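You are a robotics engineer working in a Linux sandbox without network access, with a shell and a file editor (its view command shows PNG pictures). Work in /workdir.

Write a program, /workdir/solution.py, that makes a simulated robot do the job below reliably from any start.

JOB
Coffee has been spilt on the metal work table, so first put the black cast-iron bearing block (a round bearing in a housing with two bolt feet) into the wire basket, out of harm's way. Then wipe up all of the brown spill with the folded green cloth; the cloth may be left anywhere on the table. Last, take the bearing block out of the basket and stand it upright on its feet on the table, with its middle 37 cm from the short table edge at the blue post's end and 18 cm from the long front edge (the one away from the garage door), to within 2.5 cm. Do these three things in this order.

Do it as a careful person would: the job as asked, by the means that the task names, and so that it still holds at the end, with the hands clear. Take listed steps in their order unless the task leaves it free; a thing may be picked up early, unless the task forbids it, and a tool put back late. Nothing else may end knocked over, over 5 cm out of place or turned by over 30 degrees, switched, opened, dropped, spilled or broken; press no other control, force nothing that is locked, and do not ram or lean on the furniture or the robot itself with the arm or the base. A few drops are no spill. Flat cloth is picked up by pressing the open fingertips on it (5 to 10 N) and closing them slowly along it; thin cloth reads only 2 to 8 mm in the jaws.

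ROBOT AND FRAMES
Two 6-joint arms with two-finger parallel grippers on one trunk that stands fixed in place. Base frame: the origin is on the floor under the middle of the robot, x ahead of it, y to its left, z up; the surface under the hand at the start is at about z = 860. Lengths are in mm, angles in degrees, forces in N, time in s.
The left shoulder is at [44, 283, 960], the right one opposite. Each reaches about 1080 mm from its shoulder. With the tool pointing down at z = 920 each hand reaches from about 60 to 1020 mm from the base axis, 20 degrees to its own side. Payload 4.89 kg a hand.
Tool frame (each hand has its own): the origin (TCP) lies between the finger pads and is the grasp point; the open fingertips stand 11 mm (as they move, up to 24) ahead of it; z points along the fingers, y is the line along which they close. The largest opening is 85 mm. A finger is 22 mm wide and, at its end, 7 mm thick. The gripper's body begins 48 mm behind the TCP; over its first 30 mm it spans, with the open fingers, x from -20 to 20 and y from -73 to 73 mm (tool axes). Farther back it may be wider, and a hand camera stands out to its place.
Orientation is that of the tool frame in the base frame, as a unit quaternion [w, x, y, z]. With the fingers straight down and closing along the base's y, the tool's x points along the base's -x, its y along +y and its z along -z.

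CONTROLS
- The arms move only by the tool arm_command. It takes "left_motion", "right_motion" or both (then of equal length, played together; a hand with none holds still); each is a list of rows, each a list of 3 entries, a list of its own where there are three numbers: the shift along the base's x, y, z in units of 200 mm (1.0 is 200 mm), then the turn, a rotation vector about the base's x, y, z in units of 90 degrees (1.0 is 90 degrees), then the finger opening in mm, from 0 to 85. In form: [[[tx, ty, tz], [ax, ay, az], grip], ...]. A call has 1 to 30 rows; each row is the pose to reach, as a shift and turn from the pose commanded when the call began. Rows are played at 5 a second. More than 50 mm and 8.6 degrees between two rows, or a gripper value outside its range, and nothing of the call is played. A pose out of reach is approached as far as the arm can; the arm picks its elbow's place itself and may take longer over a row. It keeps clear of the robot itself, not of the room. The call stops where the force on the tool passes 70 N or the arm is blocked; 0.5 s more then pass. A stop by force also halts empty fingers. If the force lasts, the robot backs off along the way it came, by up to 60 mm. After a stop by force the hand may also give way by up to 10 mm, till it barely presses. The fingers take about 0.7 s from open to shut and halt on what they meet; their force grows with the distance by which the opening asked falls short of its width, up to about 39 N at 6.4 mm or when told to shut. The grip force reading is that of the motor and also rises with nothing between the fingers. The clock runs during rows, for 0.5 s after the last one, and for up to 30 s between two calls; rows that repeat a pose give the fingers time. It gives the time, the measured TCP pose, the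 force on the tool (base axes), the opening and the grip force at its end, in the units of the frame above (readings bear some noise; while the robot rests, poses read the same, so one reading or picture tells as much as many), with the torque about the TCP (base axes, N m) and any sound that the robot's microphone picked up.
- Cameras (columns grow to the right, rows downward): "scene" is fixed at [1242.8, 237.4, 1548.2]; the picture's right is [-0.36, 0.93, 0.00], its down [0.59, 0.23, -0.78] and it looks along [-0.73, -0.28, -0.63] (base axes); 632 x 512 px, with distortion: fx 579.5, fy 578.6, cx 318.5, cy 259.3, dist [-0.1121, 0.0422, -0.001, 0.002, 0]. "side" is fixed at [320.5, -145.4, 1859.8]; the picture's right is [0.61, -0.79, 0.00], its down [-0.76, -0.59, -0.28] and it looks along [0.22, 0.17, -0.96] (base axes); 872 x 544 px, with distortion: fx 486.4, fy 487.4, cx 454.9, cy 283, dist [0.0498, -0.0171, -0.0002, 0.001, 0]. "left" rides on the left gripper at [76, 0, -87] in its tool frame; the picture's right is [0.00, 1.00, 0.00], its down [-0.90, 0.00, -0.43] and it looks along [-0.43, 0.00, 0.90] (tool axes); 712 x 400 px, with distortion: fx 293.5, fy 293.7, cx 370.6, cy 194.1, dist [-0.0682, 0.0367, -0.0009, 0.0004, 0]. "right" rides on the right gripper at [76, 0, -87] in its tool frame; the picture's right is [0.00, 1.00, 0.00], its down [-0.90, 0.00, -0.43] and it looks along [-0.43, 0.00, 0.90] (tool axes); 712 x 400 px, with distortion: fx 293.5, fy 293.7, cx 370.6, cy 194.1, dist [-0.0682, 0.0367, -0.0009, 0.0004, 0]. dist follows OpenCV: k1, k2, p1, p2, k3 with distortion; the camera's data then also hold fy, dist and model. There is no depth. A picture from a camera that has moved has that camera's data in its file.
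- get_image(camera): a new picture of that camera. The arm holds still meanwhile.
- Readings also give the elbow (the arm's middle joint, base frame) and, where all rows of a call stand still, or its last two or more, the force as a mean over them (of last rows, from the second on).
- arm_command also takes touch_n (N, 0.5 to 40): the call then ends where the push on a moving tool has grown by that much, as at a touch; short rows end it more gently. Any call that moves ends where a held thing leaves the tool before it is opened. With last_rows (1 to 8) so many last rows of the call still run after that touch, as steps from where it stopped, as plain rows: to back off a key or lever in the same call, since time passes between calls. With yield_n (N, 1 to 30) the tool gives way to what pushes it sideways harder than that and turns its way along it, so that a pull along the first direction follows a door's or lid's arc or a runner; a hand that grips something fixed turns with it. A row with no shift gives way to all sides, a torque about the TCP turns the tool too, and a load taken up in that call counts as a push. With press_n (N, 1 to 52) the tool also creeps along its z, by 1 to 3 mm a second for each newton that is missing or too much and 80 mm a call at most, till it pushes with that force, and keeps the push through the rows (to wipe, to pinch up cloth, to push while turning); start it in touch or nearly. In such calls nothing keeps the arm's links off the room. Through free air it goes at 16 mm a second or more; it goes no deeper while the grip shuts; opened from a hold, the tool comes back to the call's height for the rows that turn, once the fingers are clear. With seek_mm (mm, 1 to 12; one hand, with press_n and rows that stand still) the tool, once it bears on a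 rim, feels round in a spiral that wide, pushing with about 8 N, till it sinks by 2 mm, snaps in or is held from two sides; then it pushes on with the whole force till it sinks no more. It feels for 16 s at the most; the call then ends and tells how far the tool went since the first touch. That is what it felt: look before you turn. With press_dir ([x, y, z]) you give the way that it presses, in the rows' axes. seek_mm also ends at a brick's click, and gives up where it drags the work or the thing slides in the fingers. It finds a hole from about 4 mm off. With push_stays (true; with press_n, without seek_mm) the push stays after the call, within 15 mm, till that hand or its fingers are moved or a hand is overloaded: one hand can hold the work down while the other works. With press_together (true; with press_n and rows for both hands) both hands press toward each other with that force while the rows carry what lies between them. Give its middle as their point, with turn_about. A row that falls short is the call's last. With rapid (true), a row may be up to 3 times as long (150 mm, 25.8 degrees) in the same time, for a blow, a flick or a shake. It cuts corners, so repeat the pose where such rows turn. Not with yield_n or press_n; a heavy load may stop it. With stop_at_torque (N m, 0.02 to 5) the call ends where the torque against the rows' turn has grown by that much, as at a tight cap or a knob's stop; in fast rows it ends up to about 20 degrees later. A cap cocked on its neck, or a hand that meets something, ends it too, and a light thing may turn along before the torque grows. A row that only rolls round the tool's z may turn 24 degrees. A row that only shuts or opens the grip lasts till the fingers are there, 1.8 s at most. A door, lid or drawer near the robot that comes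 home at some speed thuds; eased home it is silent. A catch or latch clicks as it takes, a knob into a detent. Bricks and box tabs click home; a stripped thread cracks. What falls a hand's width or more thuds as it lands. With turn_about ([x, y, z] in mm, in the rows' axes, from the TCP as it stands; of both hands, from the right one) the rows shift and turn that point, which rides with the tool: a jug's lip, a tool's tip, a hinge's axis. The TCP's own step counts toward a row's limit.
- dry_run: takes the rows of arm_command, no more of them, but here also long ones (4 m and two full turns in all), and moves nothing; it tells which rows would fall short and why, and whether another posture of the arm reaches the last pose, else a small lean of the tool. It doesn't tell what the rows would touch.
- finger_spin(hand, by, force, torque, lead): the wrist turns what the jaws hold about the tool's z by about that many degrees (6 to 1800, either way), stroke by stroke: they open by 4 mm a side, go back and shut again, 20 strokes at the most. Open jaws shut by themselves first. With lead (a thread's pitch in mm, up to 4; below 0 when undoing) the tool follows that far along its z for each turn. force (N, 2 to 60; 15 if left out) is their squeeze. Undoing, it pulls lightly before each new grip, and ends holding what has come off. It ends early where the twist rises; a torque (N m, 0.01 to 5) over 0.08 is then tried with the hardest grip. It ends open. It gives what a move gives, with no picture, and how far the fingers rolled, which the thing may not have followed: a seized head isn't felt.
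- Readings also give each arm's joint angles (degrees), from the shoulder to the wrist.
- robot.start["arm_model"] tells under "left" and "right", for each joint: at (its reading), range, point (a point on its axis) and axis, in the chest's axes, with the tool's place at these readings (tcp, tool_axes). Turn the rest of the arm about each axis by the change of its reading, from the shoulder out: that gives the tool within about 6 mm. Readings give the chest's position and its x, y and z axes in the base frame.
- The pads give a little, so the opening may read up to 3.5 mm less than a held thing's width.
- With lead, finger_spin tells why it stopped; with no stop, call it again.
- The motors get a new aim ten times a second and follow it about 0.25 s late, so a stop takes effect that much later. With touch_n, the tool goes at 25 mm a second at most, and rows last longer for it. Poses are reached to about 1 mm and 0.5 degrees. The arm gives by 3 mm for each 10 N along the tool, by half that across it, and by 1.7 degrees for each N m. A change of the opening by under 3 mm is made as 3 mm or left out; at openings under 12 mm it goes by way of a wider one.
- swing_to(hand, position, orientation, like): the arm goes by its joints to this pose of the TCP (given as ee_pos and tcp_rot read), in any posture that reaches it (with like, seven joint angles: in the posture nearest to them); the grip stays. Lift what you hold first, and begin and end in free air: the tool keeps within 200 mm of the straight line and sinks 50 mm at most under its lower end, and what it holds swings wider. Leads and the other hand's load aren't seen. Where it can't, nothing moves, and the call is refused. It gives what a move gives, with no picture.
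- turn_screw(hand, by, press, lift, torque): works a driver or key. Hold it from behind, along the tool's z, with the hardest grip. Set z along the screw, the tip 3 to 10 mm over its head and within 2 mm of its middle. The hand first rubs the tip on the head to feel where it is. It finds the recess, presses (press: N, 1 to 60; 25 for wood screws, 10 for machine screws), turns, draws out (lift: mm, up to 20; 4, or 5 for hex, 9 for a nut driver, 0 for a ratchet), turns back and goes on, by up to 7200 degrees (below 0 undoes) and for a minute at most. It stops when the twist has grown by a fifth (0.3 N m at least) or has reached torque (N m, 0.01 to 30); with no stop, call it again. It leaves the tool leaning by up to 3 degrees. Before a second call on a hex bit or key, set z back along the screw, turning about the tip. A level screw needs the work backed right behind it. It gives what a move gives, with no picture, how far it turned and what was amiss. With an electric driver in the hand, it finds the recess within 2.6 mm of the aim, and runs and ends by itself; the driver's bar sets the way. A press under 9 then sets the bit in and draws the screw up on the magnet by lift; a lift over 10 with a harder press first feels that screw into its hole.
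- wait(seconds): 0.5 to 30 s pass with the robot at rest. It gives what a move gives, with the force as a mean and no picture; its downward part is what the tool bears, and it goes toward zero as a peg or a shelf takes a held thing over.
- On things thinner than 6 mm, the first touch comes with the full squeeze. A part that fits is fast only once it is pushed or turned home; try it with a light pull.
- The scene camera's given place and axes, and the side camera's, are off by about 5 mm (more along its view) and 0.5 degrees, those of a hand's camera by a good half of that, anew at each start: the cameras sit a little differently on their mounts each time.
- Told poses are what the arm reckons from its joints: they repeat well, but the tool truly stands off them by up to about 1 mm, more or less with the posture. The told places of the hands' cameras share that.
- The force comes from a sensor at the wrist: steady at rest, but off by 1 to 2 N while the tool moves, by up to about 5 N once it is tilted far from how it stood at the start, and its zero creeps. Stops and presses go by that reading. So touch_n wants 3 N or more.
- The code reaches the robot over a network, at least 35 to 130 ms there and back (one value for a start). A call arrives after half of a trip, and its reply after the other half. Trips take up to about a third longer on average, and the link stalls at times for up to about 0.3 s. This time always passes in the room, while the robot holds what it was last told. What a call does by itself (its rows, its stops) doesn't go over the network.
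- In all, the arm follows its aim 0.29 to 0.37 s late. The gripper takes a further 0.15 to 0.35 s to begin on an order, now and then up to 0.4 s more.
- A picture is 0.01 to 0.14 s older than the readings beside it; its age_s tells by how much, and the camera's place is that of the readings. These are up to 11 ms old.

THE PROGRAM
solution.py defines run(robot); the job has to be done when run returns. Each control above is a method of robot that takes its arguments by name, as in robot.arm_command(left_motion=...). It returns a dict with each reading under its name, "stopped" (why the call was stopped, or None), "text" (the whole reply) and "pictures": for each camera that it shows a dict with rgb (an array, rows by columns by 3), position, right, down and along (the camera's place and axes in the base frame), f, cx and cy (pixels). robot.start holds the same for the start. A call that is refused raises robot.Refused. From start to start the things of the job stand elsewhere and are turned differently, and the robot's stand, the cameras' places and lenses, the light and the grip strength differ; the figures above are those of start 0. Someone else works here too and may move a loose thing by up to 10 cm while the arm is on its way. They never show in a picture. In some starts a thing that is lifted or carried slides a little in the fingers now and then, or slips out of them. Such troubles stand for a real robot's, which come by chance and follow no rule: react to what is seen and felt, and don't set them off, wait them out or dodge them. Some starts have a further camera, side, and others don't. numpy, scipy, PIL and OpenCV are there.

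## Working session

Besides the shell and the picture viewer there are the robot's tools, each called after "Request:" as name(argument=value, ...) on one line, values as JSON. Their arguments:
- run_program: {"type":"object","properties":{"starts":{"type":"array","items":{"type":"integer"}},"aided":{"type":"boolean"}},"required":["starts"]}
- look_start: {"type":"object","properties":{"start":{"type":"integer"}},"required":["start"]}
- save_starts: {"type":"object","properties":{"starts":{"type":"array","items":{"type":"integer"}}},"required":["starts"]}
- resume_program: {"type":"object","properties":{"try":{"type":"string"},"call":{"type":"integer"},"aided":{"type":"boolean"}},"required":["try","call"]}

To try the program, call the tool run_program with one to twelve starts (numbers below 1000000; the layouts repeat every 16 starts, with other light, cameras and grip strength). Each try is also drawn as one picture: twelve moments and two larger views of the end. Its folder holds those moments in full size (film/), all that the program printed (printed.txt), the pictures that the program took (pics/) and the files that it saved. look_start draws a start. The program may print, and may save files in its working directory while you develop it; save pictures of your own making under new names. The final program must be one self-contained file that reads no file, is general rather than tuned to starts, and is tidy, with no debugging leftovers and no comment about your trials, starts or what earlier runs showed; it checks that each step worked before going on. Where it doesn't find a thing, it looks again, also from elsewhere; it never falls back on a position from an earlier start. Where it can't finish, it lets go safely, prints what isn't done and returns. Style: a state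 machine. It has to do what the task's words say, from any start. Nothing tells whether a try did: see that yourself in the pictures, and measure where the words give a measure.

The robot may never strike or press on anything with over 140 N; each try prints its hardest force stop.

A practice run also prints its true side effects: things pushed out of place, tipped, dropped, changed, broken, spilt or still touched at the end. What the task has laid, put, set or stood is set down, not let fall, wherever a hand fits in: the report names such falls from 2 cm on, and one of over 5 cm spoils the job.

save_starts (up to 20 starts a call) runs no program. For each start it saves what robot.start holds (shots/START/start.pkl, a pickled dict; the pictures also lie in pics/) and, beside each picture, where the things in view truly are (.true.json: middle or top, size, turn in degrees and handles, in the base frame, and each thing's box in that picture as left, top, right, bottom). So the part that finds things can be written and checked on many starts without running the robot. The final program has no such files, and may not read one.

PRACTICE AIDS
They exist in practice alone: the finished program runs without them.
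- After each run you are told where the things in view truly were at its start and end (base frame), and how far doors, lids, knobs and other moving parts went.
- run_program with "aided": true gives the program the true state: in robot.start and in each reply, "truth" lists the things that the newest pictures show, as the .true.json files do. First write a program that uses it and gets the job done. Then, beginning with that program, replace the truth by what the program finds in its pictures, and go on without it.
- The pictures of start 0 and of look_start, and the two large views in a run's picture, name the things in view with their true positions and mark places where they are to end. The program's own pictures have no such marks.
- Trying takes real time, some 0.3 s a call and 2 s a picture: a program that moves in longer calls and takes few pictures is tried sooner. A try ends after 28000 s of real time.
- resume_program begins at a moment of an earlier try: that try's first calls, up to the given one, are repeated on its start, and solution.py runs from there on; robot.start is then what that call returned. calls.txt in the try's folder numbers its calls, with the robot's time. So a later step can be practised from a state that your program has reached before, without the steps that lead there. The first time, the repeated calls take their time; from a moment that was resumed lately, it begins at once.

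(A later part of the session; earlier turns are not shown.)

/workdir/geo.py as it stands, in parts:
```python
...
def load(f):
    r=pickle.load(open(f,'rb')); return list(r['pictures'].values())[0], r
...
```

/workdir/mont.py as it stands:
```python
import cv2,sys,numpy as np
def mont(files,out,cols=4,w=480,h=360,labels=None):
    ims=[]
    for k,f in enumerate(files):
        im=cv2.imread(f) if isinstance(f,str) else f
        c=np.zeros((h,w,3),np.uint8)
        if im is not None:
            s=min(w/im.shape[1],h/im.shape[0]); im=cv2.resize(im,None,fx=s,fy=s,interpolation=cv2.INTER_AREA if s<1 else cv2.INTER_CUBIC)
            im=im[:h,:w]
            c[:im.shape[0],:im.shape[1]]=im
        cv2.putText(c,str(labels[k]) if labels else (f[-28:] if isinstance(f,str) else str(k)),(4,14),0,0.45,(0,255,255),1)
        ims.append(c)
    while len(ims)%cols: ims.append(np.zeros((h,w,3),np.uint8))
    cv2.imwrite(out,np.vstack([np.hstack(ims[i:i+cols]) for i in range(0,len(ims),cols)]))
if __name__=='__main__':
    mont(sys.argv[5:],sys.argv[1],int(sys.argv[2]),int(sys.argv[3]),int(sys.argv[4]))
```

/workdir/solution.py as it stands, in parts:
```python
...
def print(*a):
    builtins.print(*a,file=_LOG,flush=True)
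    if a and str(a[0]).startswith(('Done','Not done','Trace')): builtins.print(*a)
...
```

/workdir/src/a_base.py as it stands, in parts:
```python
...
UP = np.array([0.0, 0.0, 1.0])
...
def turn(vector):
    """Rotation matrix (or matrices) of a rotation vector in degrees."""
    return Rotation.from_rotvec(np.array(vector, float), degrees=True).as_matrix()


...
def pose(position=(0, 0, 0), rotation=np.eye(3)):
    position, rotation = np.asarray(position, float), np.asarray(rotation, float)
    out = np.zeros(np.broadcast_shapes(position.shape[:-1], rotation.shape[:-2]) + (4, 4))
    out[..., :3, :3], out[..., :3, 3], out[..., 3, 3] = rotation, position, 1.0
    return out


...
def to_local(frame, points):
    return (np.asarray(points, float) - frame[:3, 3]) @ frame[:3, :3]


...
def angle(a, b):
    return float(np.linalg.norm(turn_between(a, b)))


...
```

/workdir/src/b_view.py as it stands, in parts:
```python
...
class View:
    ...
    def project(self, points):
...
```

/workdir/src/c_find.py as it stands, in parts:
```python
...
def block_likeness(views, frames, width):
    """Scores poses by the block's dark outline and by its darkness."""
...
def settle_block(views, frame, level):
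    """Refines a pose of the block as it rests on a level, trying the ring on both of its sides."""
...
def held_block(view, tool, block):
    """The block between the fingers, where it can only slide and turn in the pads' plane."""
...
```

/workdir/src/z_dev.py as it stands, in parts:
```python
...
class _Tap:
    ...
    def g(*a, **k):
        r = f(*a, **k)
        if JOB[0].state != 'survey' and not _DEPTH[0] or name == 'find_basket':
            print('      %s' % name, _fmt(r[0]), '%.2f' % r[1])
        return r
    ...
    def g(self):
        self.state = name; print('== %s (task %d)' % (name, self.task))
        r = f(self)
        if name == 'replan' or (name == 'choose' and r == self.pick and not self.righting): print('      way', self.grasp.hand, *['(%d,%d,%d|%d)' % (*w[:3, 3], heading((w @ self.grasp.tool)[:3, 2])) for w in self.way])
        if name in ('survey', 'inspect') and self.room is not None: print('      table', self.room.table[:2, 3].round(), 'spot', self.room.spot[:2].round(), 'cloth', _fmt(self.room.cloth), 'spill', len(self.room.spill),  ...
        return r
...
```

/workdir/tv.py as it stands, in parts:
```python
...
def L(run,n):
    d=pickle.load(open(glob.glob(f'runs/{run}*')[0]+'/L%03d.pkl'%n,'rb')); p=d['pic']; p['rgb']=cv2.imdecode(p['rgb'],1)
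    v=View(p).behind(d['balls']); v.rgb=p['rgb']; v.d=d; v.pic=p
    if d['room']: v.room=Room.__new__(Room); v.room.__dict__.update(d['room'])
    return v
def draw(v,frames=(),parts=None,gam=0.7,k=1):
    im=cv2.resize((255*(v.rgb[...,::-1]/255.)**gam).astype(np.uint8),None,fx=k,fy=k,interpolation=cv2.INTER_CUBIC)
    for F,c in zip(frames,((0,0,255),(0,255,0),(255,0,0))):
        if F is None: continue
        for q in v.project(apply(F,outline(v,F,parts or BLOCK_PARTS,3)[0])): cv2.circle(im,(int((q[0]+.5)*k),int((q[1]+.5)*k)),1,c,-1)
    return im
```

View /workdir/v/a.png

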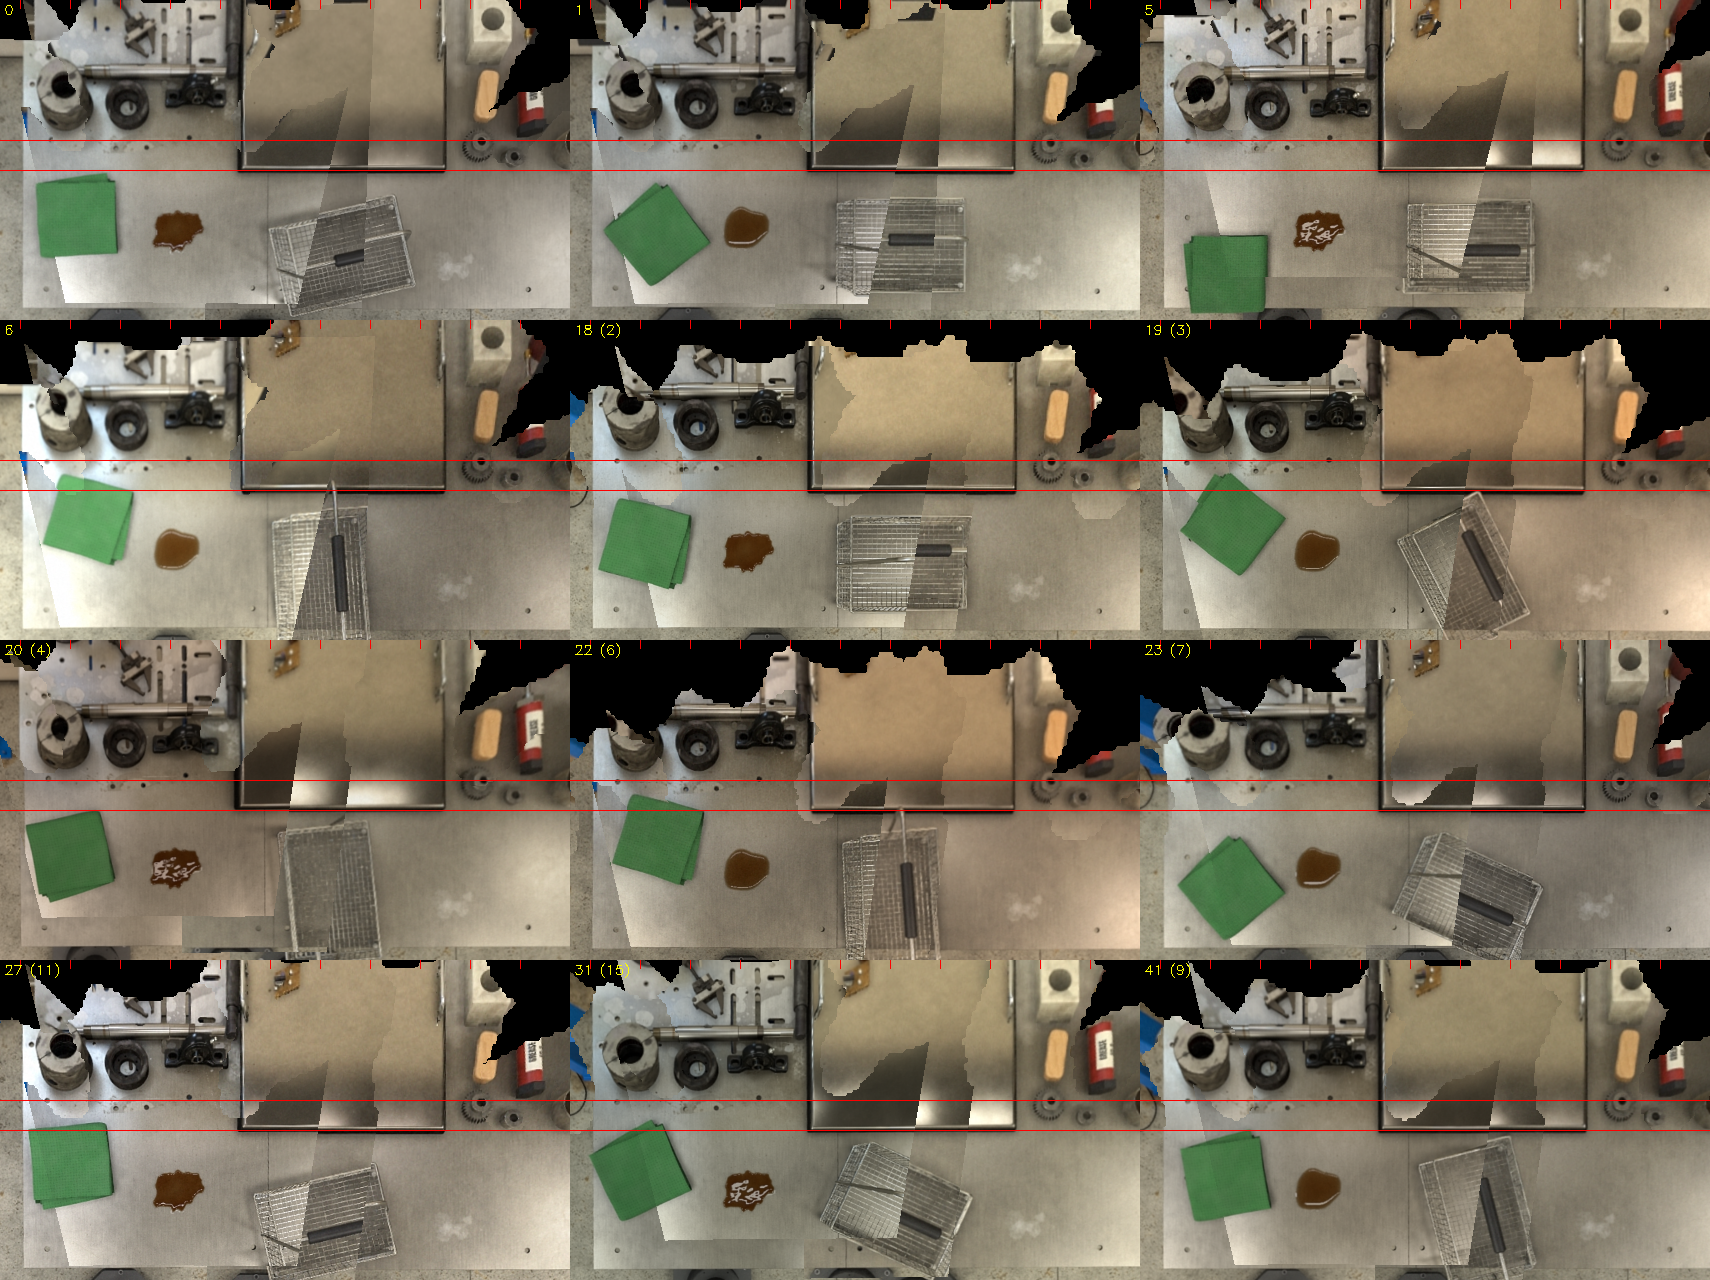

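```bash
cd /workdir && cat > lg.sh <<'E'
#!/bin/bash
# lg.sh run from to : compact log
sed -n "${2},${3}p" runs/$1/log.txt | sed -E 's/ wire  \[[^]]*\] y[-0-9.]+ t[0-9]+//; s/ folde \[[^]]*\] y[-0-9.]+ t[0-9]+//; s/^ +/ /; s/stopped in row ([0-9]+) \((left|right) hand\):/STOP\1/' | awk '/^== survey/{s=1;print;next} /^==/{s=0} !(s && (/search_block/||/^ t[0-9]/||/^ look/))' | cut -c1-170
E
chmod +x lg.sh; ./lg.sh 011_start1 1 260
```

```text
== survey (task 0)
 find_basket [ 567 -261  860] yaw 90 tilt 0 roll 0 0.88
 table [440. 362.] spot [620.  -8.] cloth [593 233 860] yaw 38 tilt 0 roll 0 spill 1417 [606.  51. 860.]
== locate (task 0)
 t39.0 l n11 [ 787   36 1026] yaw -20 err 0.8 w 85.0 f [0.4, 1.2, -0.5]   
 look 4 left black [855, 14, 893] y-90.0 t0
 search_block [854  13 893] yaw 90 tilt 3 roll -3 0.78
 search_block [863 164 907] yaw -15 tilt 89 roll -53 0.50
 search_block [ 763 -160  883] yaw 89 tilt 81 roll 80 0.39
 search_block [881 -39 882] yaw -0 tilt 116 roll -64 0.50
 t44.5 l n10 [ 842   84 1027] yaw -80 err 0.4 w 85.0 f [-1.4, 0.4, -1.1]   
 look 5 left black [855, 14, 893] y-90.0 t0
 search_block [854  13 894] yaw 91 tilt 2 roll -2 0.75
== choose (task 0)
 way left (856,9,907|-90) (744,9,907|-90) (680,-53,907|-30) (584,-53,907|-45) (552,-37,907|-75) (520,-69,988|-75) (520,-101,988|-75) (535,-181,988|-30) (567,-213,965|-15)
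== pick (task 0)
 t50.1 l n6 [ 845  100 1001] yaw -89 err 0.6 w 85.0 f [-3.4, 2.1, -3.0]   
 t52.6 l n6 [ 845  100 1001] yaw -89 err 0.1 w 48.3 f [-3.4, 2.0, -3.1]   
 look 6 left black [855, 14, 893] y-90.0 t0
 settle_block [856  12 893] yaw 93 tilt 0 roll 0 0.70
 t54.8 l n7 [850  52 941] yaw -88 err 0.6 w 48.3 f [-3.5, 2.0, -2.8]   
 look 7 left black [855, 14, 893] y-90.0 t0
 settle_block [856  12 892] yaw 93 tilt 3 roll -3 0.72
 t58.0 l n12 [851  17 898] yaw -86 err 0.4 w 48.3 f [-3.2, 2.1, -3.0] {'touch_n': 6}  
 t60.3 l n6 [851  17 899] yaw -86 err 0.7 w 31.3 f [-3.0, 1.9, -0.9]   
== carry (task 0)
 t61.6 l n3 [852  14 913] yaw -90 err 0.4 w 31.3 f [-3.7, 1.7, -9.7]   
 look 8 left black [857, 11, 908] y-90.0 t0
 held_block [857   8 907] yaw 90 tilt 0 roll -0 0.73
 look 9 right black [857, 11, 908] y-90.0 t1
 settle_basket [ 567 -265  862] yaw 90 tilt 0 roll 0 0.65
 t64.2 l n8 [740  15 913] yaw -91 err 0.5 w 31.3 f [-3.1, 1.4, -9.1]   
 look 10 left black [745, 12, 908] y-91.0 t1
 held_block [745  10 908] yaw 89 tilt 1 roll -0 0.82
 look 11 right black [745, 12, 908] y-91.0 t1
 settle_basket [ 567 -265  862] yaw 91 tilt 0 roll -0 0.64
 t67.8 l n13 [673 -55 916] yaw -30 err 2.8 w 31.3 f [1.1, 2.4, -3.6]   
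== let_go (task 0)
 t71.2 l n6 [673 -55 916] yaw -30 err 0.1 w 48.1 f [0.0, 1.6, -3.7]   
 t73.6 l n9 [ 600  -13 1012] yaw -30 err 3.1 w 48.1 f [0.2, 1.1, -3.7]   
 look 12 left black [669, -48, 893] y-31.0 t0
 settle_block [671 -49 892] yaw 147 tilt 1 roll 1 0.80
== survey (task 0)
 find_basket [ 568 -261  857] yaw 90 tilt 0 roll 0 0.80
 table [440. 362.] spot [620.  -8.] cloth [592 231 860] yaw 38 tilt 0 roll 0 spill 1537 [606.  49. 860.]
== locate (task 0)
 t111.8 l n11 [ 635  -49 1040] yaw 0 err 0.7 w 84.8 f [-0.3, 0.0, -0.1]   
 look 17 left black [669, -48, 893] y-31.0 t0
 search_block [602  23 920] yaw -64 tilt 36 roll -19 0.42
 search_block [670 -49 894] yaw 150 tilt 2 roll -0 0.73
 search_block [ 740 -190  892] yaw 92 tilt 58 roll 58 0.71
 t116.3 l n8 [ 615   -3 1028] yaw -40 err 0.5 w 84.8 f [-0.3, -0.1, -1.4]   
 look 18 left black [669, -48, 893] y-31.0 t0
 search_block [670 -49 894] yaw 149 tilt 1 roll -0 0.75
== choose (task 0)
 way left (664,-52,907|-30) (632,-68,907|-30) (552,-36,907|-60) (520,-68,988|-75) (520,-100,988|-75) (536,-180,988|-30) (568,-212,965|-15) (568,-260,921|-15)
== pick (task 0)
 t121.1 l n6 [ 594   -8 1002] yaw -31 err 0.9 w 84.8 f [-0.1, 1.4, -3.0]   
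 t123.4 l n6 [ 594   -8 1002] yaw -31 err 0.1 w 48.1 f [0.0, 1.4, -3.2]   
 look 19 right black [669, -48, 893] y-31.0 t0
 settle_basket [ 567 -264  861] yaw 90 tilt 0 roll -0 0.62
 look 20 left black [669, -48, 893] y-31.0 t0
 settle_block [671 -49 892] yaw 149 tilt 1 roll -1 0.82
 t125.8 l n7 [633 -34 940] yaw -30 err 0.9 w 48.1 f [-0.7, 1.3, -2.9]   
 look 21 left black [669, -48, 893] y-31.0 t0
 settle_block [670 -50 893] yaw 147 tilt 1 roll -0 0.83
 t128.9 l n11 [663 -50 900] yaw -33 err 0.7 w 48.1 f [-0.8, 1.6, -3.4] {'touch_n': 6}  
 t131.4 l n6 [663 -50 899] yaw -33 err 0.1 w 31.3 f [-1.5, 1.3, -3.4]   
== carry (task 0)
 t132.6 l n3 [658 -54 912] yaw -30 err 1.0 w 31.3 f [-0.5, 1.5, -9.8]   
 look 22 left black [664, -52, 906] y-30.0 t1
 held_block [663 -53 908] yaw 150 tilt 0 roll 0 0.92
 look 23 right black [664, -52, 906] y-30.0 t1
 settle_basket [ 567 -265  862] yaw 91 tilt 0 roll -0 0.64
 t134.4 l n4 [626 -70 914] yaw -30 err 0.7 w 31.3 f [-0.1, 1.0, -9.9]   
 look 24 left black [631, -68, 907] y-30.0 t0
 held_block [631 -69 909] yaw 150 tilt 0 roll -0 0.96
 look 25 right black [631, -68, 907] y-30.0 t0
 settle_basket [ 568 -264  861] yaw 90 tilt 0 roll 0 0.59
 t137.0 l n8 [547 -34 913] yaw -60 err 0.8 w 31.3 f [-1.6, 1.6, -10.0]   
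 look 26 left black [553, -35, 906] y-60.0 t0
 held_block [552 -35 908] yaw 120 tilt 0 roll 0 0.89
 look 27 right black [552, -35, 907] y-60.0 t0
 settle_basket [ 567 -265  862] yaw 90 tilt 0 roll 0 0.75
 t139.4 l n7 [516 -65 994] yaw -75 err 0.6 w 31.3 f [-3.1, 1.6, -9.8]   
 look 28 left black [521, -67, 988] y-75.0 t1
 held_block [520 -68 988] yaw 105 tilt 2 roll 0 0.84
 look 29 right black [521, -67, 988] y-75.0 t1
 settle_basket [ 567 -264  861] yaw 90 tilt 0 roll 0 0.72
 t141.2 l n4 [514 -97 994] yaw -75 err 0.9 w 31.3 f [-2.7, 1.8, -9.7]   
 look 30 left black [520, -99, 988] y-75.0 t0
 held_block [ 519 -102  988] yaw 105 tilt 1 roll -0 0.85
 look 31 right black [520, -99, 988] y-75.0 t0
 settle_basket [ 567 -265  861] yaw 90 tilt 0 roll 0 0.65
 t144.3 l n11 [ 531 -182  994] yaw -30 err 1.0 w 31.3 f [-0.2, 2.0, -9.2]   
 look 32 left black [537, -179, 987] y-30.0 t1
 held_block [ 538 -181  987] yaw 150 tilt 2 roll 0 0.93
 t146.2 l n5 [ 562 -216  971] yaw -15 err 0.7 w 31.3 f [-0.1, 1.1, -8.5]   
 look 33 left black [567, -212, 965] y-15.0 t0
 held_block [ 567 -213  965] yaw 165 tilt 1 roll -0 0.94
 t148.0 l n5 [ 562 -264  927] yaw -15 err 0.3 w 31.3 f [0.7, 1.5, -9.2]   
 look 34 left black [568, -260, 920] y-15.0 t0
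 held_block [ 568 -261  922] yaw 165 tilt 1 roll -0 0.81
== put_down (task 0)
 t149.4 l n3 [ 563 -263  916] yaw -15 err 0.5 w 31.3 f [0.5, 0.9, -8.3]   
 t150.8 l n10 [ 562 -263  914] yaw -15 err 17.2 w 31.3 f [0.5, 0.4, -5.4] {'touch_n': 4} STOP4 the force  
== let_go (task 0)
 t153.1 l n6 [ 562 -263  914] yaw -15 err 0.1 w 48.1 f [0.6, 0.6, -2.7]   
 t155.6 l n9 [ 482 -242 1013] yaw -15 err 0.7 w 48.1 f [0.9, 1.3, -3.0]   
 look 35 left black [568, -260, 907] y-15.0 t0
 settle_block [ 570 -262  905] yaw 165 tilt 2 roll -1 0.72
== choose (task 0)
== wipe (task 1)
 t159.6 l n15 [ 592  231 1041] yaw 0 err 0.5 w 48.1 f [-0.1, -0.6, -0.4]   
 t162.1 l n6 [ 592  231 1041] yaw 0 err 0.2 w 85.0 f [-0.2, -0.6, -0.4]   
 look 36 left black [568, -260, 907] y-15.0 t0
 t164.1 l n6 [592 232 951] yaw 0 err 0.4 w 85.0 f [-0.3, -0.1, 0.0]   
 look 37 left black [568, -260, 907] y-15.0 t0
 t165.7 l n4 [593 231 903] yaw 0 err 0.3 w 85.0 f [0.0, 0.3, 0.2]   
 t168.0 l n8 [593 231 887] yaw -0 err 6.2 w 85.0 f [-4.4, -0.5, 13.0] {'touch_n': 5} STOP8 the force  
 t174.8 l n30 [638  46 883] yaw 0 err 4.2 w 85.0 f [-1.9, 2.0, 11.0] {'press_n': 11}  
 t180.3 l n24 [611 239 884] yaw -1 err 2.0 w 85.0 f [0.3, -4.8, 10.6] {'press_n': 11}  
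 t182.2 l n6 [ 610  241 1029] yaw -0 err 5.3 w 85.0 f [-0.4, -0.4, -0.9]   
== inspect (task 1)
 t184.6 l n8 [ 592   80 1154] yaw 0 err 0.1 w 85.0 f [-1.1, -0.2, 0.6]   
 look 38 left black [568, -260, 907] y-15.0 t0
 look 39 right black [568, -260, 907] y-15.0 t0
 settle_basket [ 567 -265  860] yaw 90 tilt 1 roll 0 0.78
 table [440. 362.] spot [620.  -8.] cloth [589 203 860] yaw 43 tilt 0 roll 0 spill 0 
== locate (task 2)
 t188.1 l n11 [ 486 -231 1107] yaw -20 err 0.3 w 85.0 f [0.1, 0.9, -0.9]   
 t189.6 l n4 [ 502 -236 1039] yaw -20 err 0.7 w 85.0 f [-0.6, 0.7, -0.5]   
 look 40 left black [568, -260, 907] y-15.0 t0
 search_block [ 572 -263  904] yaw 164 tilt 1 roll -1 0.79
 search_block [ 571 -262  904] yaw 164 tilt 1 roll -1 0.78
 search_block [ 691 -134  894] yaw -84 tilt 55 roll 54 0.36
 search_block [ 679 -235  894] yaw 86 tilt 51 roll -51 0.35
 look 41 left black [568, -260, 907] y-15.0 t0
 search_block [ 572 -263  904] yaw 164 tilt 2 roll -1 0.80
== choose (task 2)
 way right (568,-260,921|-15) (568,-212,965|-15) (536,-180,988|-30) (520,-100,988|-75) (520,-68,988|-75) (552,-36,907|-75) (620,-8,907|-75)
== pick (task 2)
 t196.6 l n4 [ 486 -231 1108] yaw -20 err 0.5 w 85.0 f [0.3, 0.5, -1.6]   
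 t200.9 l n18 [ 489  370 1291] yaw -80 err 0.3 w 85.0 f [-2.8, 1.2, -2.5]   
 t204.7 r n15 [ 482 -244 1008] yaw -16 err 0.5 w 85.0 f [-0.5, -1.9, -0.4]   
 t207.2 r n6 [ 482 -245 1009] yaw -15 err 1.1 w 48.1 f [-0.8, -1.4, -0.5]   
 look 42 left black [568, -260, 907] y-15.0 t0
 settle_basket [ 565 -249  864] yaw 90 tilt 1 roll 0 0.65
== survey (task 2)
 find_basket [ 568 -261  859] yaw 90 tilt 0 roll 0 0.81
 table [440. 362.] spot [620.  -8.] cloth [588 212 860] yaw 39 tilt 0 roll 0 spill 0 
== locate (task 2)
 t241.7 l n15 [ 490  370 1291] yaw -80 err 0.8 w 85.0 f [-2.5, 1.1, -3.4]   
 t244.5 r n10 [ 484 -292 1107] yaw 20 err 0.9 w 85.0 f [0.2, -0.8, -0.2]   
 t246.0 r n4 [ 501 -286 1041] yaw 20 err 0.8 w 85.0 f [-0.2, -1.0, 0.1]   
 look 47 right black [568, -260, 907] y-15.0 t0
 search_block [ 569 -261  906] yaw 165 tilt 1 roll -1 0.83
 search_block [ 731 -422  896] yaw 88 tilt 43 roll 43 0.46
 search_block [ 686 -300  896] yaw 95 tilt 54 roll -53 0.42
 t249.8 r n5 [ 501 -286 1130] yaw 20 err 0.4 w 85.0 f [0.2, -0.5, -0.8]   
 t254.7 r n21 [ 636 -285 1130] yaw 160 err 0.5 w 85.0 f [0.0, 0.4, 0.1]   
 t256.4 r n5 [ 637 -285 1040] yaw 160 err 0.6 w 85.0 f [0.1, 0.7, 0.6]   
 look 48 right black [568, -260, 907] y-15.0 t0
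 search_block [ 568 -260  907] yaw 165 tilt 1 roll -0 0.85
== choose (task 2)
 way right (568,-261,921|-14) (567,-213,965|-14) (535,-181,988|-29) (519,-117,988|-74) (519,-69,988|-74) (551,-37,907|-74) (620,-8,907|-74)
== pick (task 2)
 t261.2 r n5 [ 636 -285 1130] yaw 160 err 0.6 w 85.0 f [0.8, 0.7, -0.2]   
 t266.1 r n21 [ 500 -286 1130] yaw 20 err 0.6 w 85.0 f [0.5, -0.6, -0.6]   
 t268.4 r n8 [ 483 -244 1014] yaw -15 err 0.7 w 85.0 f [-0.8, -1.7, -1.0]   
 t271.1 r n6 [ 483 -244 1014] yaw -15 err 0.1 w 48.1 f [-0.5, -1.6, -1.0]   
 look 49 left black [568, -260, 907] y-15.0 t0
 settle_basket [ 565 -248  865] yaw 90 tilt 1 roll 0 0.66
== survey (task 2)
 find_basket [ 842 -103  860] yaw -5 tilt 2 roll -0 0.32
 table [440. 362.] spot [620.  -8.] cloth [588 212 860] yaw 39 tilt 0 roll 0 spill 0 
== survey (task 2)
 find_basket [ 568 -261  857] yaw 90 tilt 1 roll 1 0.74
```

```bash
cd /workdir && cat > t1.py <<'E'
exec(open('tv.py').read())
import json
for s in (0,6,1):
    t=L('011_start%d'%s,4).room.table; seen={}
    for f in glob.glob('shots/%d/**/*.true.json'%s,recursive=True):
        j=json.load(open(f)); j=j if isinstance(j,list) else j.get('things',j)
        for o in j: seen[o['name']]=o
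    for n,o in seen.items():
        c=o.get('centre') or o.get('middle') or o.get('top')
        if c: print(s,n,to_local(t,c).round(),o.get('size'),o.get('yaw'))
E
python3 t1.py; ./lg.sh 011_start1 261 520 | grep -v "look \|search_block" | head -150
```

```text
0 black pillow block bearing [ 431. -351.   33.] [125.0, 32.0, 66.0] -90.0
0 wire parts basket [ 107. -643.  100.] [174.0, 261.0, 200.0] -167.0
0 folded cleaning cloth [ 189. -110.   10.] [161.0, 168.0, 20.0] 94.0
0 table front strip [ 133. -784.    0.] [1500.0, 250.0] -90.0
0 split coupling cover [418. -88.  32.] [102.0, 102.0, 64.0] -90.0
0 dark v-belt sheave [ 413. -212.   12.] [87.0, 87.0, 24.0] -90.0
6 black pillow block bearing [ 433. -349.   33.] [125.0, 32.0, 66.0] -90.0
6 wire parts basket [  96. -601.   94.] [174.0, 261.0, 200.0] 94.0
6 folded cleaning cloth [ 225. -135.   10.] [161.0, 168.0, 20.0] -16.0
6 table front strip [ 135. -782.    0.] [1500.0, 250.0] -90.0
1 black pillow block bearing [ 415. -348.   33.] [125.0, 32.0, 66.0] -90.0
1 wire parts basket [ 130. -622.  100.] [174.0, 261.0, 200.0] 0.0
1 folded cleaning cloth [ 152. -127.   10.] [161.0, 168.0, 20.0] 128.0
1 table front strip [ 135. -782.    0.] [1500.0, 250.0] -90.0
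1 split coupling cover [420. -86.  32.] [102.0, 102.0, 64.0] -90.0
1 dark v-belt sheave [ 415. -210.   12.] [87.0, 87.0, 24.0] -90.0
1 polished stepped shaft [ 482. -236.   13.] [344.0, 27.0, 27.0] -90.0
1 bearing inner ring [ 413. -348.   32.] None None
 table [440. 362.] spot [620.  -8.] cloth [588 208 860] yaw 40 tilt 0 roll 0 spill 0 
== locate (task 2)
 t324.8 l n15 [ 490  369 1292] yaw -80 err 1.2 w 85.0 f [-2.8, 1.3, -3.0]   
 t327.6 r n10 [ 485 -294 1104] yaw 20 err 0.6 w 85.0 f [-0.2, -0.2, -0.2]   
 t329.1 r n4 [ 501 -287 1037] yaw 20 err 0.6 w 85.0 f [0.1, 0.0, 0.0]   
 t333.6 r n5 [ 501 -288 1130] yaw 20 err 0.8 w 85.0 f [0.0, -0.4, -0.7]   
 t338.5 r n21 [ 655 -290 1105] yaw 160 err 0.6 w 85.0 f [0.2, 1.2, 0.2]   
 t340.0 r n4 [ 637 -284 1037] yaw 160 err 0.8 w 85.0 f [0.3, 1.2, 0.8]   
== choose (task 2)
 way right (567,-260,921|-15) (567,-212,965|-15) (535,-180,988|-30) (520,-100,988|-75) (520,-68,988|-75) (552,-36,907|-75) (620,-8,907|-75)
== pick (task 2)
 t344.5 r n4 [ 655 -290 1105] yaw 160 err 0.6 w 85.0 f [0.4, 1.3, 0.0]   
 t349.4 r n21 [ 502 -287 1131] yaw 20 err 0.9 w 85.0 f [0.5, -0.3, -0.1]   
 t351.6 r n8 [ 483 -245 1014] yaw -15 err 1.0 w 85.0 f [-0.5, -1.6, -0.2]   
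 t354.1 r n6 [ 483 -245 1014] yaw -15 err 0.4 w 48.1 f [-0.6, -1.4, -0.4]   
 settle_basket [ 565 -249  865] yaw 89 tilt 1 roll 0 0.65
== survey (task 2)
 find_basket [ 568 -262  859] yaw 90 tilt 0 roll 0 0.82
 table [440. 362.] spot [620.  -8.] cloth [589 212 860] yaw 40 tilt 0 roll 0 spill 0 
== locate (task 2)
 t387.8 l n15 [ 490  370 1291] yaw -80 err 0.6 w 85.0 f [-2.2, 1.8, -3.2]   
 t390.6 r n10 [ 484 -292 1109] yaw 20 err 0.8 w 85.0 f [-0.3, -0.7, -0.1]   
 t392.0 r n4 [ 501 -287 1040] yaw 20 err 1.1 w 85.0 f [0.1, -0.3, 0.1]   
 t396.4 r n5 [ 501 -286 1130] yaw 20 err 0.9 w 85.0 f [0.0, -0.2, -1.0]   
 t401.3 r n21 [ 636 -285 1130] yaw 160 err 0.4 w 85.0 f [0.1, 1.1, 0.1]   
 t403.0 r n5 [ 637 -285 1040] yaw 160 err 0.3 w 85.0 f [0.7, 0.8, 0.6]   
== choose (task 2)
 way right (568,-261,921|-15) (568,-213,965|-15) (536,-181,988|-30) (520,-117,988|-75) (520,-69,988|-75) (552,-37,907|-75) (620,-8,907|-75)
== pick (task 2)
 t407.7 r n5 [ 637 -285 1130] yaw 160 err 0.5 w 85.0 f [0.8, 1.0, -0.2]   
 t412.6 r n21 [ 502 -287 1130] yaw 20 err 1.1 w 85.0 f [0.7, -0.8, -0.4]   
 t414.8 r n8 [ 483 -243 1014] yaw -15 err 0.7 w 85.0 f [-0.4, -1.2, -0.7]   
 t417.3 r n6 [ 483 -243 1014] yaw -15 err 0.1 w 48.1 f [-0.6, -1.0, -1.0]   
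 settle_basket [ 565 -246  865] yaw 90 tilt 0 roll 0 0.66
== survey (task 2)
 find_basket [ 842 -107  860] yaw -3 tilt 3 roll -2 0.35
 table [440. 362.] spot [620.  -8.] cloth [589 212 860] yaw 40 tilt 0 roll 0 spill 0 
== survey (task 2)
 find_basket [ 569 -260  858] yaw 90 tilt 0 roll 0 0.75
 table [440. 362.] spot [620.  -8.] cloth [587 208 860] yaw 41 tilt 0 roll 0 spill 0 
== locate (task 2)
 t471.7 l n15 [ 489  369 1292] yaw -80 err 0.5 w 85.0 f [-2.4, 1.3, -2.5]   
 t474.5 r n10 [ 483 -292 1106] yaw 20 err 0.4 w 85.0 f [0.4, -0.6, -0.4]   
 t476.0 r n4 [ 500 -286 1039] yaw 20 err 0.2 w 85.0 f [0.5, 0.2, -0.2]   
 t480.2 r n4 [ 483 -292 1106] yaw 20 err 0.4 w 85.0 f [0.4, -0.1, -0.9]   
 t485.1 r n21 [ 638 -284 1130] yaw 160 err 0.6 w 85.0 f [0.3, 1.3, -0.3]   
 t486.8 r n5 [ 638 -285 1038] yaw 160 err 0.5 w 85.0 f [0.3, 1.0, 0.6]   
== choose (task 2)
 way right (568,-260,921|-15) (568,-212,965|-15) (536,-180,988|-30) (521,-100,988|-75) (521,-68,988|-75) (553,-36,907|-75) (620,-8,907|-75)
== pick (task 2)
 t491.5 r n5 [ 638 -285 1130] yaw 160 err 0.4 w 85.0 f [0.7, 1.4, -0.5]   
 t496.4 r n21 [ 483 -292 1106] yaw 19 err 0.2 w 85.0 f [0.6, 0.2, -0.5]   
 t498.6 r n8 [ 484 -244 1016] yaw -14 err 0.9 w 85.0 f [0.0, -1.0, -0.1]   
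 t500.9 r n6 [ 484 -244 1016] yaw -14 err 0.1 w 48.1 f [-0.4, -1.1, -0.5]   
 settle_basket [ 565 -249  865] yaw 90 tilt 1 roll 0 0.65
 settle_block [ 570 -261  905] yaw 165 tilt 2 roll -2 0.68
 t503.3 r n7 [ 530 -256  953] yaw -15 err 0.7 w 48.1 f [-1.1, -1.1, -0.4]   
 settle_block [ 571 -261  905] yaw 164 tilt 1 roll -1 0.74
 t506.5 r n12 [ 566 -264  910] yaw -16 err 0.7 w 48.1 f [-0.8, -1.2, -0.8] {'touch_n': 6}  
 t508.8 r n6 [ 566 -264  910] yaw -16 err 0.1 w 31.3 f [-0.8, -0.9, -0.4]   
== carry (task 2)
 t510.1 r n3 [ 562 -264  927] yaw -15 err 0.6 w 31.3 f [-0.1, -1.0, -7.8]   
 held_block [ 564 -260  925] yaw 165 tilt 1 roll -1 0.73
== replan (task 2)
 way right (568,-260,921|-15)
== carry (task 2)
 t512.1 r n3 [ 567 -264  923] yaw -15 err 0.3 w 31.3 f [-0.7, -0.7, -7.1]   
 held_block [ 570 -261  920] yaw 165 tilt 1 roll -0 0.69
== put_down (task 2)
 t513.6 r n3 [ 567 -264  915] yaw -15 err 1.0 w 31.3 f [-1.0, -1.1, -6.6]   
 t515.0 r n10 [ 566 -264  911] yaw -15 err 15.7 w 31.3 f [-0.5, -0.8, -6.9] {'touch_n': 4} STOP5 the force 
== let_go (task 2)
 t517.3 r n6 [ 566 -264  911] yaw -15 err 0.1 w 48.1 f [-0.7, -1.1, -0.8]   
 t519.8 r n9 [ 486 -242 1011] yaw -15 err 0.7 w 48.1 f [-0.2, -1.6, -0.9]   
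 settle_block [ 577 -262  904] yaw 165 tilt 1 roll -1 0.70
== choose (task 2)
 way right (568,-260,921|-15) (568,-212,965|-15) (536,-180,988|-30) (521,-100,988|-75) (521,-68,988|-75) (553,-36,907|-75) (620,-8,907|-75)
== pick (task 2)
 t523.0 r n3 [ 491 -246 1011] yaw -15 err 0.5 w 48.1 f [-1.1, -0.2, -0.9]   
 settle_basket [ 565 -248  864] yaw 90 tilt 0 roll 0 0.67
== survey (task 2)
 find_basket [ 569 -261  859] yaw 90 tilt 0 roll 0 0.80
 table [440. 362.] spot [620.  -8.] cloth [588 211 860] yaw 40 tilt 0 roll 0 spill 0 
== locate (task 2)
 t556.8 l n15 [ 490  370 1291] yaw -80 err 0.4 w 85.0 f [-2.9, 1.8, -2.3]   
 t559.6 r n10 [ 485 -291 1109] yaw 20 err 0.8 w 84.8 f [0.2, 0.0, -0.5]   
 t561.1 r n4 [ 501 -286 1041] yaw 20 err 0.8 w 84.8 f [-0.2, 0.0, -0.4]   
 t565.4 r n5 [ 501 -286 1130] yaw 20 err 0.7 w 84.8 f [0.0, -0.1, -1.0]   
 t570.3 r n21 [ 638 -285 1130] yaw 160 err 1.0 w 84.8 f [0.1, 1.3, 0.3]   
 t572.0 r n5 [ 637 -285 1041] yaw 160 err 0.6 w 84.8 f [0.4, 0.9, 0.8]   
== choose (task 2)
 way right (568,-261,921|-15) (568,-213,965|-15) (536,-181,988|-30) (521,-117,988|-75) (521,-69,988|-75) (553,-37,907|-75) (620,-8,907|-75)
== pick (task 2)
 t576.4 r n5 [ 638 -285 1130] yaw 160 err 0.1 w 84.8 f [0.6, 1.6, -0.4]   
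 t581.3 r n21 [ 500 -286 1129] yaw 20 err 0.5 w 84.8 f [0.5, 0.4, -0.6]   
 t583.6 r n8 [ 483 -243 1014] yaw -15 err 1.2 w 84.8 f [-0.6, -0.8, -1.1]   
 t586.1 r n6 [ 484 -242 1014] yaw -15 err 0.7 w 48.1 f [-0.4, -1.1, -0.6]   
 settle_basket [ 565 -249  864] yaw 90 tilt 1 roll 0 0.67
 settle_block [ 571 -261  906] yaw 165 tilt 1 roll -1 0.70
 t588.4 r n7 [ 531 -255  953] yaw -15 err 0.9 w 48.1 f [-1.2, -0.8, -0.6]   
 settle_block [ 571 -261  906] yaw 164 tilt 0 roll 0 0.73
 t591.5 r n11 [ 564 -264  912] yaw -16 err 0.1 w 48.1 f [-0.9, -0.3, -0.8] {'touch_n': 6}  
 t594.0 r n6 [ 564 -264  912] yaw -16 err 0.1 w 31.3 f [-0.6, -0.5, -1.1]   
== carry (task 2)
 t595.2 r n3 [ 562 -265  927] yaw -15 err 0.6 w 31.3 f [-0.6, -0.6, -7.8]   
 held_block [ 567 -261  923] yaw 165 tilt 1 roll 0 0.74
 t597.1 r n5 [ 563 -216  972] yaw -15 err 0.7 w 31.3 f [-0.8, -1.4, -7.3]   
 held_block [ 569 -213  968] yaw 165 tilt 2 roll -0 0.87
 t598.9 r n5 [ 530 -183  994] yaw -30 err 0.3 w 31.3 f [-0.8, -0.8, -7.1]   
 held_block [ 537 -181  990] yaw 150 tilt 2 roll -0 0.90
 t601.9 r n11 [ 516 -113  994] yaw -75 err 0.2 w 31.3 f [-0.5, 0.5, -6.5]   
 held_block [ 521 -118  988] yaw 105 tilt 1 roll 0 0.85
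 t603.7 r n5 [515 -66 994] yaw -75 err 0.8 w 31.3 f [-1.2, 0.0, -6.5]   
 held_block [521 -70 988] yaw 105 tilt 1 roll -0 0.88
 t605.9 r n7 [547 -33 913] yaw -75 err 0.3 w 31.3 f [-1.0, 0.8, -5.9]   
 held_block [553 -38 907] yaw 105 tilt 1 roll -0 0.88
 t608.0 r n6 [615  -4 913] yaw -75 err 0.9 w 31.3 f [-1.6, 0.7, -6.2]   
 held_block [621  -8 907] yaw 105 tilt 0 roll 0 0.86
== put_down (task 2)
 t609.4 r n3 [614  -4 905] yaw -75 err 0.7 w 31.3 f [-1.5, 1.6, -5.6]   
 t611.1 r n10 [615  -4 899] yaw -75 err 13.3 w 31.3 f [-1.0, 1.6, -2.6] {'touch_n': 4} STOP6 the force 
== let_go (task 2)
 t613.4 r n6 [615  -4 899] yaw -75 err 0.1 w 48.1 f [-0.8, 0.9, 0.6]   
 t615.9 r n9 [594  77 999] yaw -75 err 0.4 w 48.1 f [-1.2, 1.2, -0.2]   
 settle_block [620  -8 893] yaw 104 tilt 1 roll -0 0.86
== choose (task 2)
== finish (task 2)
 t620.1 r n16 [ 480 -210 1190] yaw 27 err 0.2 w 48.1 f [1.0, 0.2, -0.5]   
 t623.0 r n11 [ 506 -540 1288] yaw 75 err 0.7 w 48.1 f [0.8, 0.9, -0.6]   
Done.
```

```bash
cd /workdir && ./lg.sh 011_start5 1 149 | grep -v "search_block\|settle_basket" | sed -n '9,200p'
```

```text
== choose (task 0)
 way right (797,44,907|89) (685,44,907|119) (653,-3,907|134) (637,-83,988|149) (589,-131,988|164) (541,-147,988|164) (525,-147,965|164) (525,-147,921|164)
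== pick (task 0)
 t53.1 l n14 [ 489  370 1292] yaw -80 err 0.4 w 85.0 f [0.1, -1.2, 1.0]   
 t57.6 r n19 [800 -40 998] yaw 91 err 0.4 w 85.0 f [0.0, -0.6, 1.0]   
 t60.1 r n6 [800 -40 998] yaw 91 err 0.4 w 48.0 f [0.3, -0.6, 1.2]   
 look 6 right black [804, 53, 893] y-90.0 t0
 settle_block [805  55 893] yaw 89 tilt 3 roll 2 0.69
 t62.3 r n7 [802  14 941] yaw 89 err 0.1 w 48.0 f [0.0, -0.4, 1.5]   
 look 7 right black [804, 53, 893] y-90.0 t0
 settle_block [803  56 892] yaw 89 tilt 1 roll -1 0.72
 t65.6 r n12 [799  51 898] yaw 89 err 0.6 w 48.0 f [0.0, -0.9, 1.0] {'touch_n': 6}  
 t67.8 r n6 [799  50 898] yaw 89 err 0.4 w 31.2 f [0.3, -1.6, 1.8]   
== carry (task 0)
 t69.1 r n3 [793  40 912] yaw 90 err 0.8 w 31.2 f [0.1, -0.5, -5.5]   
 look 8 right black [797, 42, 908] y-90.0 t0
 held_block [797  47 904] yaw 90 tilt 4 roll -1 0.84
 look 9 left black [797, 42, 908] y-90.0 t0
== replan (task 0)
 way right (800,51,907|89) (704,51,907|89)
== carry (task 0)
 t71.5 r n3 [796  43 915] yaw 90 err 0.7 w 31.2 f [-0.2, -0.8, -5.0]   
 look 10 right black [800, 46, 910] y-90.0 t4
 held_block [800  47 912] yaw 90 tilt 7 roll 0 0.85
== replan (task 0)
 way right (800,51,907|90) (704,51,907|90)
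== carry (task 0)
 t73.9 r n4 [796  49 910] yaw 90 err 0.5 w 31.2 f [-0.4, -0.6, -5.1]   
 look 11 right black [801, 51, 905] y-90.0 t3
 held_block [800  56 901] yaw 90 tilt 6 roll -0 0.87
== replan (task 0)
 way right (800,51,907|89) (704,51,907|89)
== carry (task 0)
 t76.4 r n4 [796  43 914] yaw 90 err 0.7 w 31.2 f [0.1, -0.4, -5.2]   
 look 12 right black [801, 46, 910] y-90.0 t4
 held_block [800  46 912] yaw 90 tilt 7 roll 0 0.85
== replan (task 0)
 way right (800,51,907|90) (704,51,907|90)
== carry (task 0)
 t78.8 r n4 [796  49 910] yaw 90 err 0.5 w 31.2 f [-0.1, -0.4, -5.5]   
 look 13 right black [801, 51, 905] y-90.0 t2
 held_block [800  52 908] yaw 90 tilt 1 roll 0 0.84
 look 14 left black [801, 52, 905] y-90.0 t2
 t81.2 r n7 [700  51 910] yaw 90 err 1.4 w 31.2 f [0.3, -0.4, -5.1]   
 look 15 right black [704, 53, 905] y-90.0 t3
 held_block [704  57 900] yaw 90 tilt 8 roll 0 0.86
== replan (task 0)
 way right (704,51,907|89)
== carry (task 0)
 t83.5 r n4 [701  44 916] yaw 90 err 0.9 w 31.2 f [-0.1, -1.0, -5.1]   
 look 16 right black [705, 47, 911] y-90.0 t6
 held_block [705  48 913] yaw 90 tilt 8 roll -0 0.83
== replan (task 0)
 way right (704,51,907|90)
== carry (task 0)
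 t85.8 r n4 [700  48 909] yaw 90 err 0.9 w 31.2 f [0.2, -0.7, -5.2]   
 look 17 right black [704, 50, 904] y-90.0 t3
 held_block [704  54 900] yaw 90 tilt 8 roll 0 0.86
== replan (task 0)
 way right (704,51,907|89)
== carry (task 0)
 t88.1 r n4 [700  44 916] yaw 90 err 0.6 w 31.2 f [0.2, -0.7, -5.3]   
 look 18 right black [705, 47, 911] y-90.0 t6
 held_block [705  51 909] yaw 90 tilt 1 roll -0 0.83
== put_down (task 0)
 t89.5 r n3 [701  44 907] yaw 90 err 0.4 w 31.2 f [-0.1, -0.7, -4.6]   
 t91.7 r n10 [700  44 898] yaw 90 err 9.4 w 31.2 f [0.2, -1.8, -1.9] {'touch_n': 4} STOP8 the force 
== let_go (task 0)
 t94.2 r n6 [700  44 898] yaw 90 err 0.0 w 48.0 f [0.5, -1.2, 1.2]   
 t96.6 r n9 [700 -48 990] yaw 90 err 0.1 w 48.0 f [0.0, -0.6, 1.6]   
 look 19 right black [705, 48, 893] y-90.0 t0
 settle_block [705  59 891] yaw 89 tilt 2 roll -1 0.79
== choose (task 0)
 way right (704,51,907|89) (688,35,907|89) (656,-12,907|134) (624,-76,988|149) (576,-124,988|164) (528,-139,988|164) (511,-155,921|164)
== pick (task 0)
 t100.1 r n3 [ 698  -26 1000] yaw 89 err 0.5 w 48.0 f [0.1, -0.9, 0.9]   
 look 20 right black [705, 48, 893] y-90.0 t0
 settle_block [705  50 893] yaw 89 tilt 1 roll -1 0.87
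 t102.3 r n7 [699   9 942] yaw 90 err 1.1 w 48.0 f [0.0, -1.0, 1.5]   
 look 21 right black [705, 48, 893] y-90.0 t0
 settle_block [704  56 892] yaw 90 tilt 1 roll -1 0.85
 t105.8 r n13 [700  51 898] yaw 90 err 0.6 w 48.0 f [0.0, -0.8, 1.1] {'touch_n': 6}  
 t108.0 r n6 [700  51 898] yaw 90 err 0.1 w 31.2 f [1.5, -0.4, 0.9]   
== carry (task 0)
 t109.3 r n3 [700  47 912] yaw 90 err 0.9 w 31.2 f [0.3, -0.8, -5.6]   
 look 22 right black [704, 44, 908] y-90.0 t1
 held_block [704  48 905] yaw 90 tilt 4 roll -0 0.84
 look 23 left black [704, 44, 908] y-90.0 t1
 t111.1 r n4 [684  32 914] yaw 90 err 1.1 w 31.2 f [0.8, 2.5, -3.5]   
 look 24 right black [688, 28, 909] y-90.0 t16
 held_block [688  46 905] yaw 90 tilt 9 roll -0 0.61
== replan (task 0)
 way right (688,51,907|90)
== carry (task 0)
 t113.4 r n4 [684  38 917] yaw 90 err 0.7 w 31.2 f [0.0, -0.7, -5.2]   
 look 25 right black [688, 34, 913] y-90.0 t5
 held_block [688  36 911] yaw 90 tilt 5 roll 0 0.76
== replan (task 0)
 way right (688,35,907|90)
== carry (task 0)
 t115.8 r n3 [684  38 913] yaw 90 err 0.4 w 31.2 f [-0.1, 0.8, -4.9]   
 look 26 right black [688, 34, 909] y-90.0 t5
 held_block [688  36 909] yaw 90 tilt 4 roll -0 0.80
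== put_down (task 0)
 t117.2 r n3 [684  38 909] yaw 90 err 0.5 w 31.2 f [-0.1, 2.4, -4.3]   
 t119.0 r n10 [684  39 901] yaw 90 err 11.9 w 31.2 f [0.2, 2.0, -5.1] {'touch_n': 4} STOP6 the force 
== let_go (task 0)
 t121.3 r n6 [684  38 902] yaw 90 err 1.6 w 48.0 f [0.1, -0.4, 0.4]   
 t123.8 r n9 [ 683  -19 1019] yaw 90 err 0.7 w 48.0 f [0.3, -0.4, 0.6]   
 look 27 right black [688, 36, 893] y-90.0 t0
 settle_block [688  37 895] yaw 90 tilt 3 roll 0 0.80
== choose (task 0)
choose: found no way to move the block
```

```bash
cd /workdir && cat >> tv.py <<'E'
def true_block(v):
    t=v.d['truth'].get('black')
    if t is None: return None
    F=pose(np.array(t['centre'],float)-[0,0,1],turn(t['yaw']*UP))
    G=[F,F@pose(rotation=turn(180*UP))]
    return G[int(np.argmax([block_likeness([v],g[None],2.0)[0] for g in G]))]
E
cat > t1.py <<'E'
exec(open('tv.py').read())
ims=[];lab=[]
for r,n in (('011_start5',8),('011_start5',21),('011_start5',19),('011_start1',22),('011_start1',34),('011_start0',15)):
    v=L(r,n); T=true_block(v); print(v.d['truth']['black'],T[:3,0].round(2))
    if v.d['hold'] is not None: F,s=held_block(v,v.d['tool'],T)
    else: F,s=settle_block([v],T,860)
    print(r,n,(F[:3,3]-T[:3,3]).round(1),round(angle(F,T),1),round(s,2),block_likeness([v],T[None],2.0).round(2))
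    im=draw(v,[T,F],k=2,gam=0.55); c=v.project(T[:3,3]).astype(int)*2
    x0=int(np.clip(c[0]-270,0,1424-540)); ims.append(im[100:800,x0:x0+540]); lab.append('%s %d'%(r,n))
mont(ims,'v/a.png',3,540,700,lab)
E
python3 t1.py
```

```text
{'name': 'black pillow block bearing', 'centre': [797.0, 42.0, 908.0], 'size': [125.0, 32.0, 66.0], 'yaw': -90.0, 'tilt': 0, 'foot_top_z': [874.0, 941.0]} [-0.  1.  0.]
011_start5 8 [ 0.   3.3 -1.9] 4.7 0.83 [0.51]
{'name': 'black pillow block bearing', 'centre': [705.0, 48.0, 893.0], 'size': [125.0, 32.0, 66.0], 'yaw': -90.0, 'tilt': 0, 'foot_top_z': [860.0, 926.0]} [-0.  1.  0.]
011_start5 21 [-0.8  8.1  0.3] 0.6 0.85 [0.63]
{'name': 'black pillow block bearing', 'centre': [705.0, 48.0, 893.0], 'size': [125.0, 32.0, 66.0], 'yaw': -90.0, 'tilt': 0, 'foot_top_z': [860.0, 926.0]} [-0.  1.  0.]
011_start5 19 [-0.  11.4 -0.7] 2.1 0.79 [0.62]
{'name': 'black pillow block bearing', 'centre': [664.0, -52.0, 906.0], 'size': [125.0, 32.0, 66.0], 'yaw': -30.0, 'tilt': 1, 'foot_top_z': [872.0, 939.0]} [ 0.87 -0.5   0.  ]
011_start1 22 [ 1.2 -0.7  1.1] 0.9 0.85 [0.65]
{'name': 'black pillow block bearing', 'centre': [568.0, -260.0, 920.0], 'size': [125.0, 32.0, 66.0], 'yaw': -15.0, 'tilt': 0, 'foot_top_z': [887.0, 954.0]} [ 0.97 -0.26  0.  ]
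011_start1 34 [ 1.5 -0.4  1.6] 0.6 0.75 [0.54]
{'name': 'black pillow block bearing', 'centre': [746.0, 13.0, 907.0], 'size': [125.0, 32.0, 66.0], 'yaw': -92.0, 'tilt': 1, 'foot_top_z': [873.0, 941.0]} [0.03 1.   0.  ]
011_start0 15 [-0.1 -1.4  1.3] 1.1 0.8 [0.61]
```

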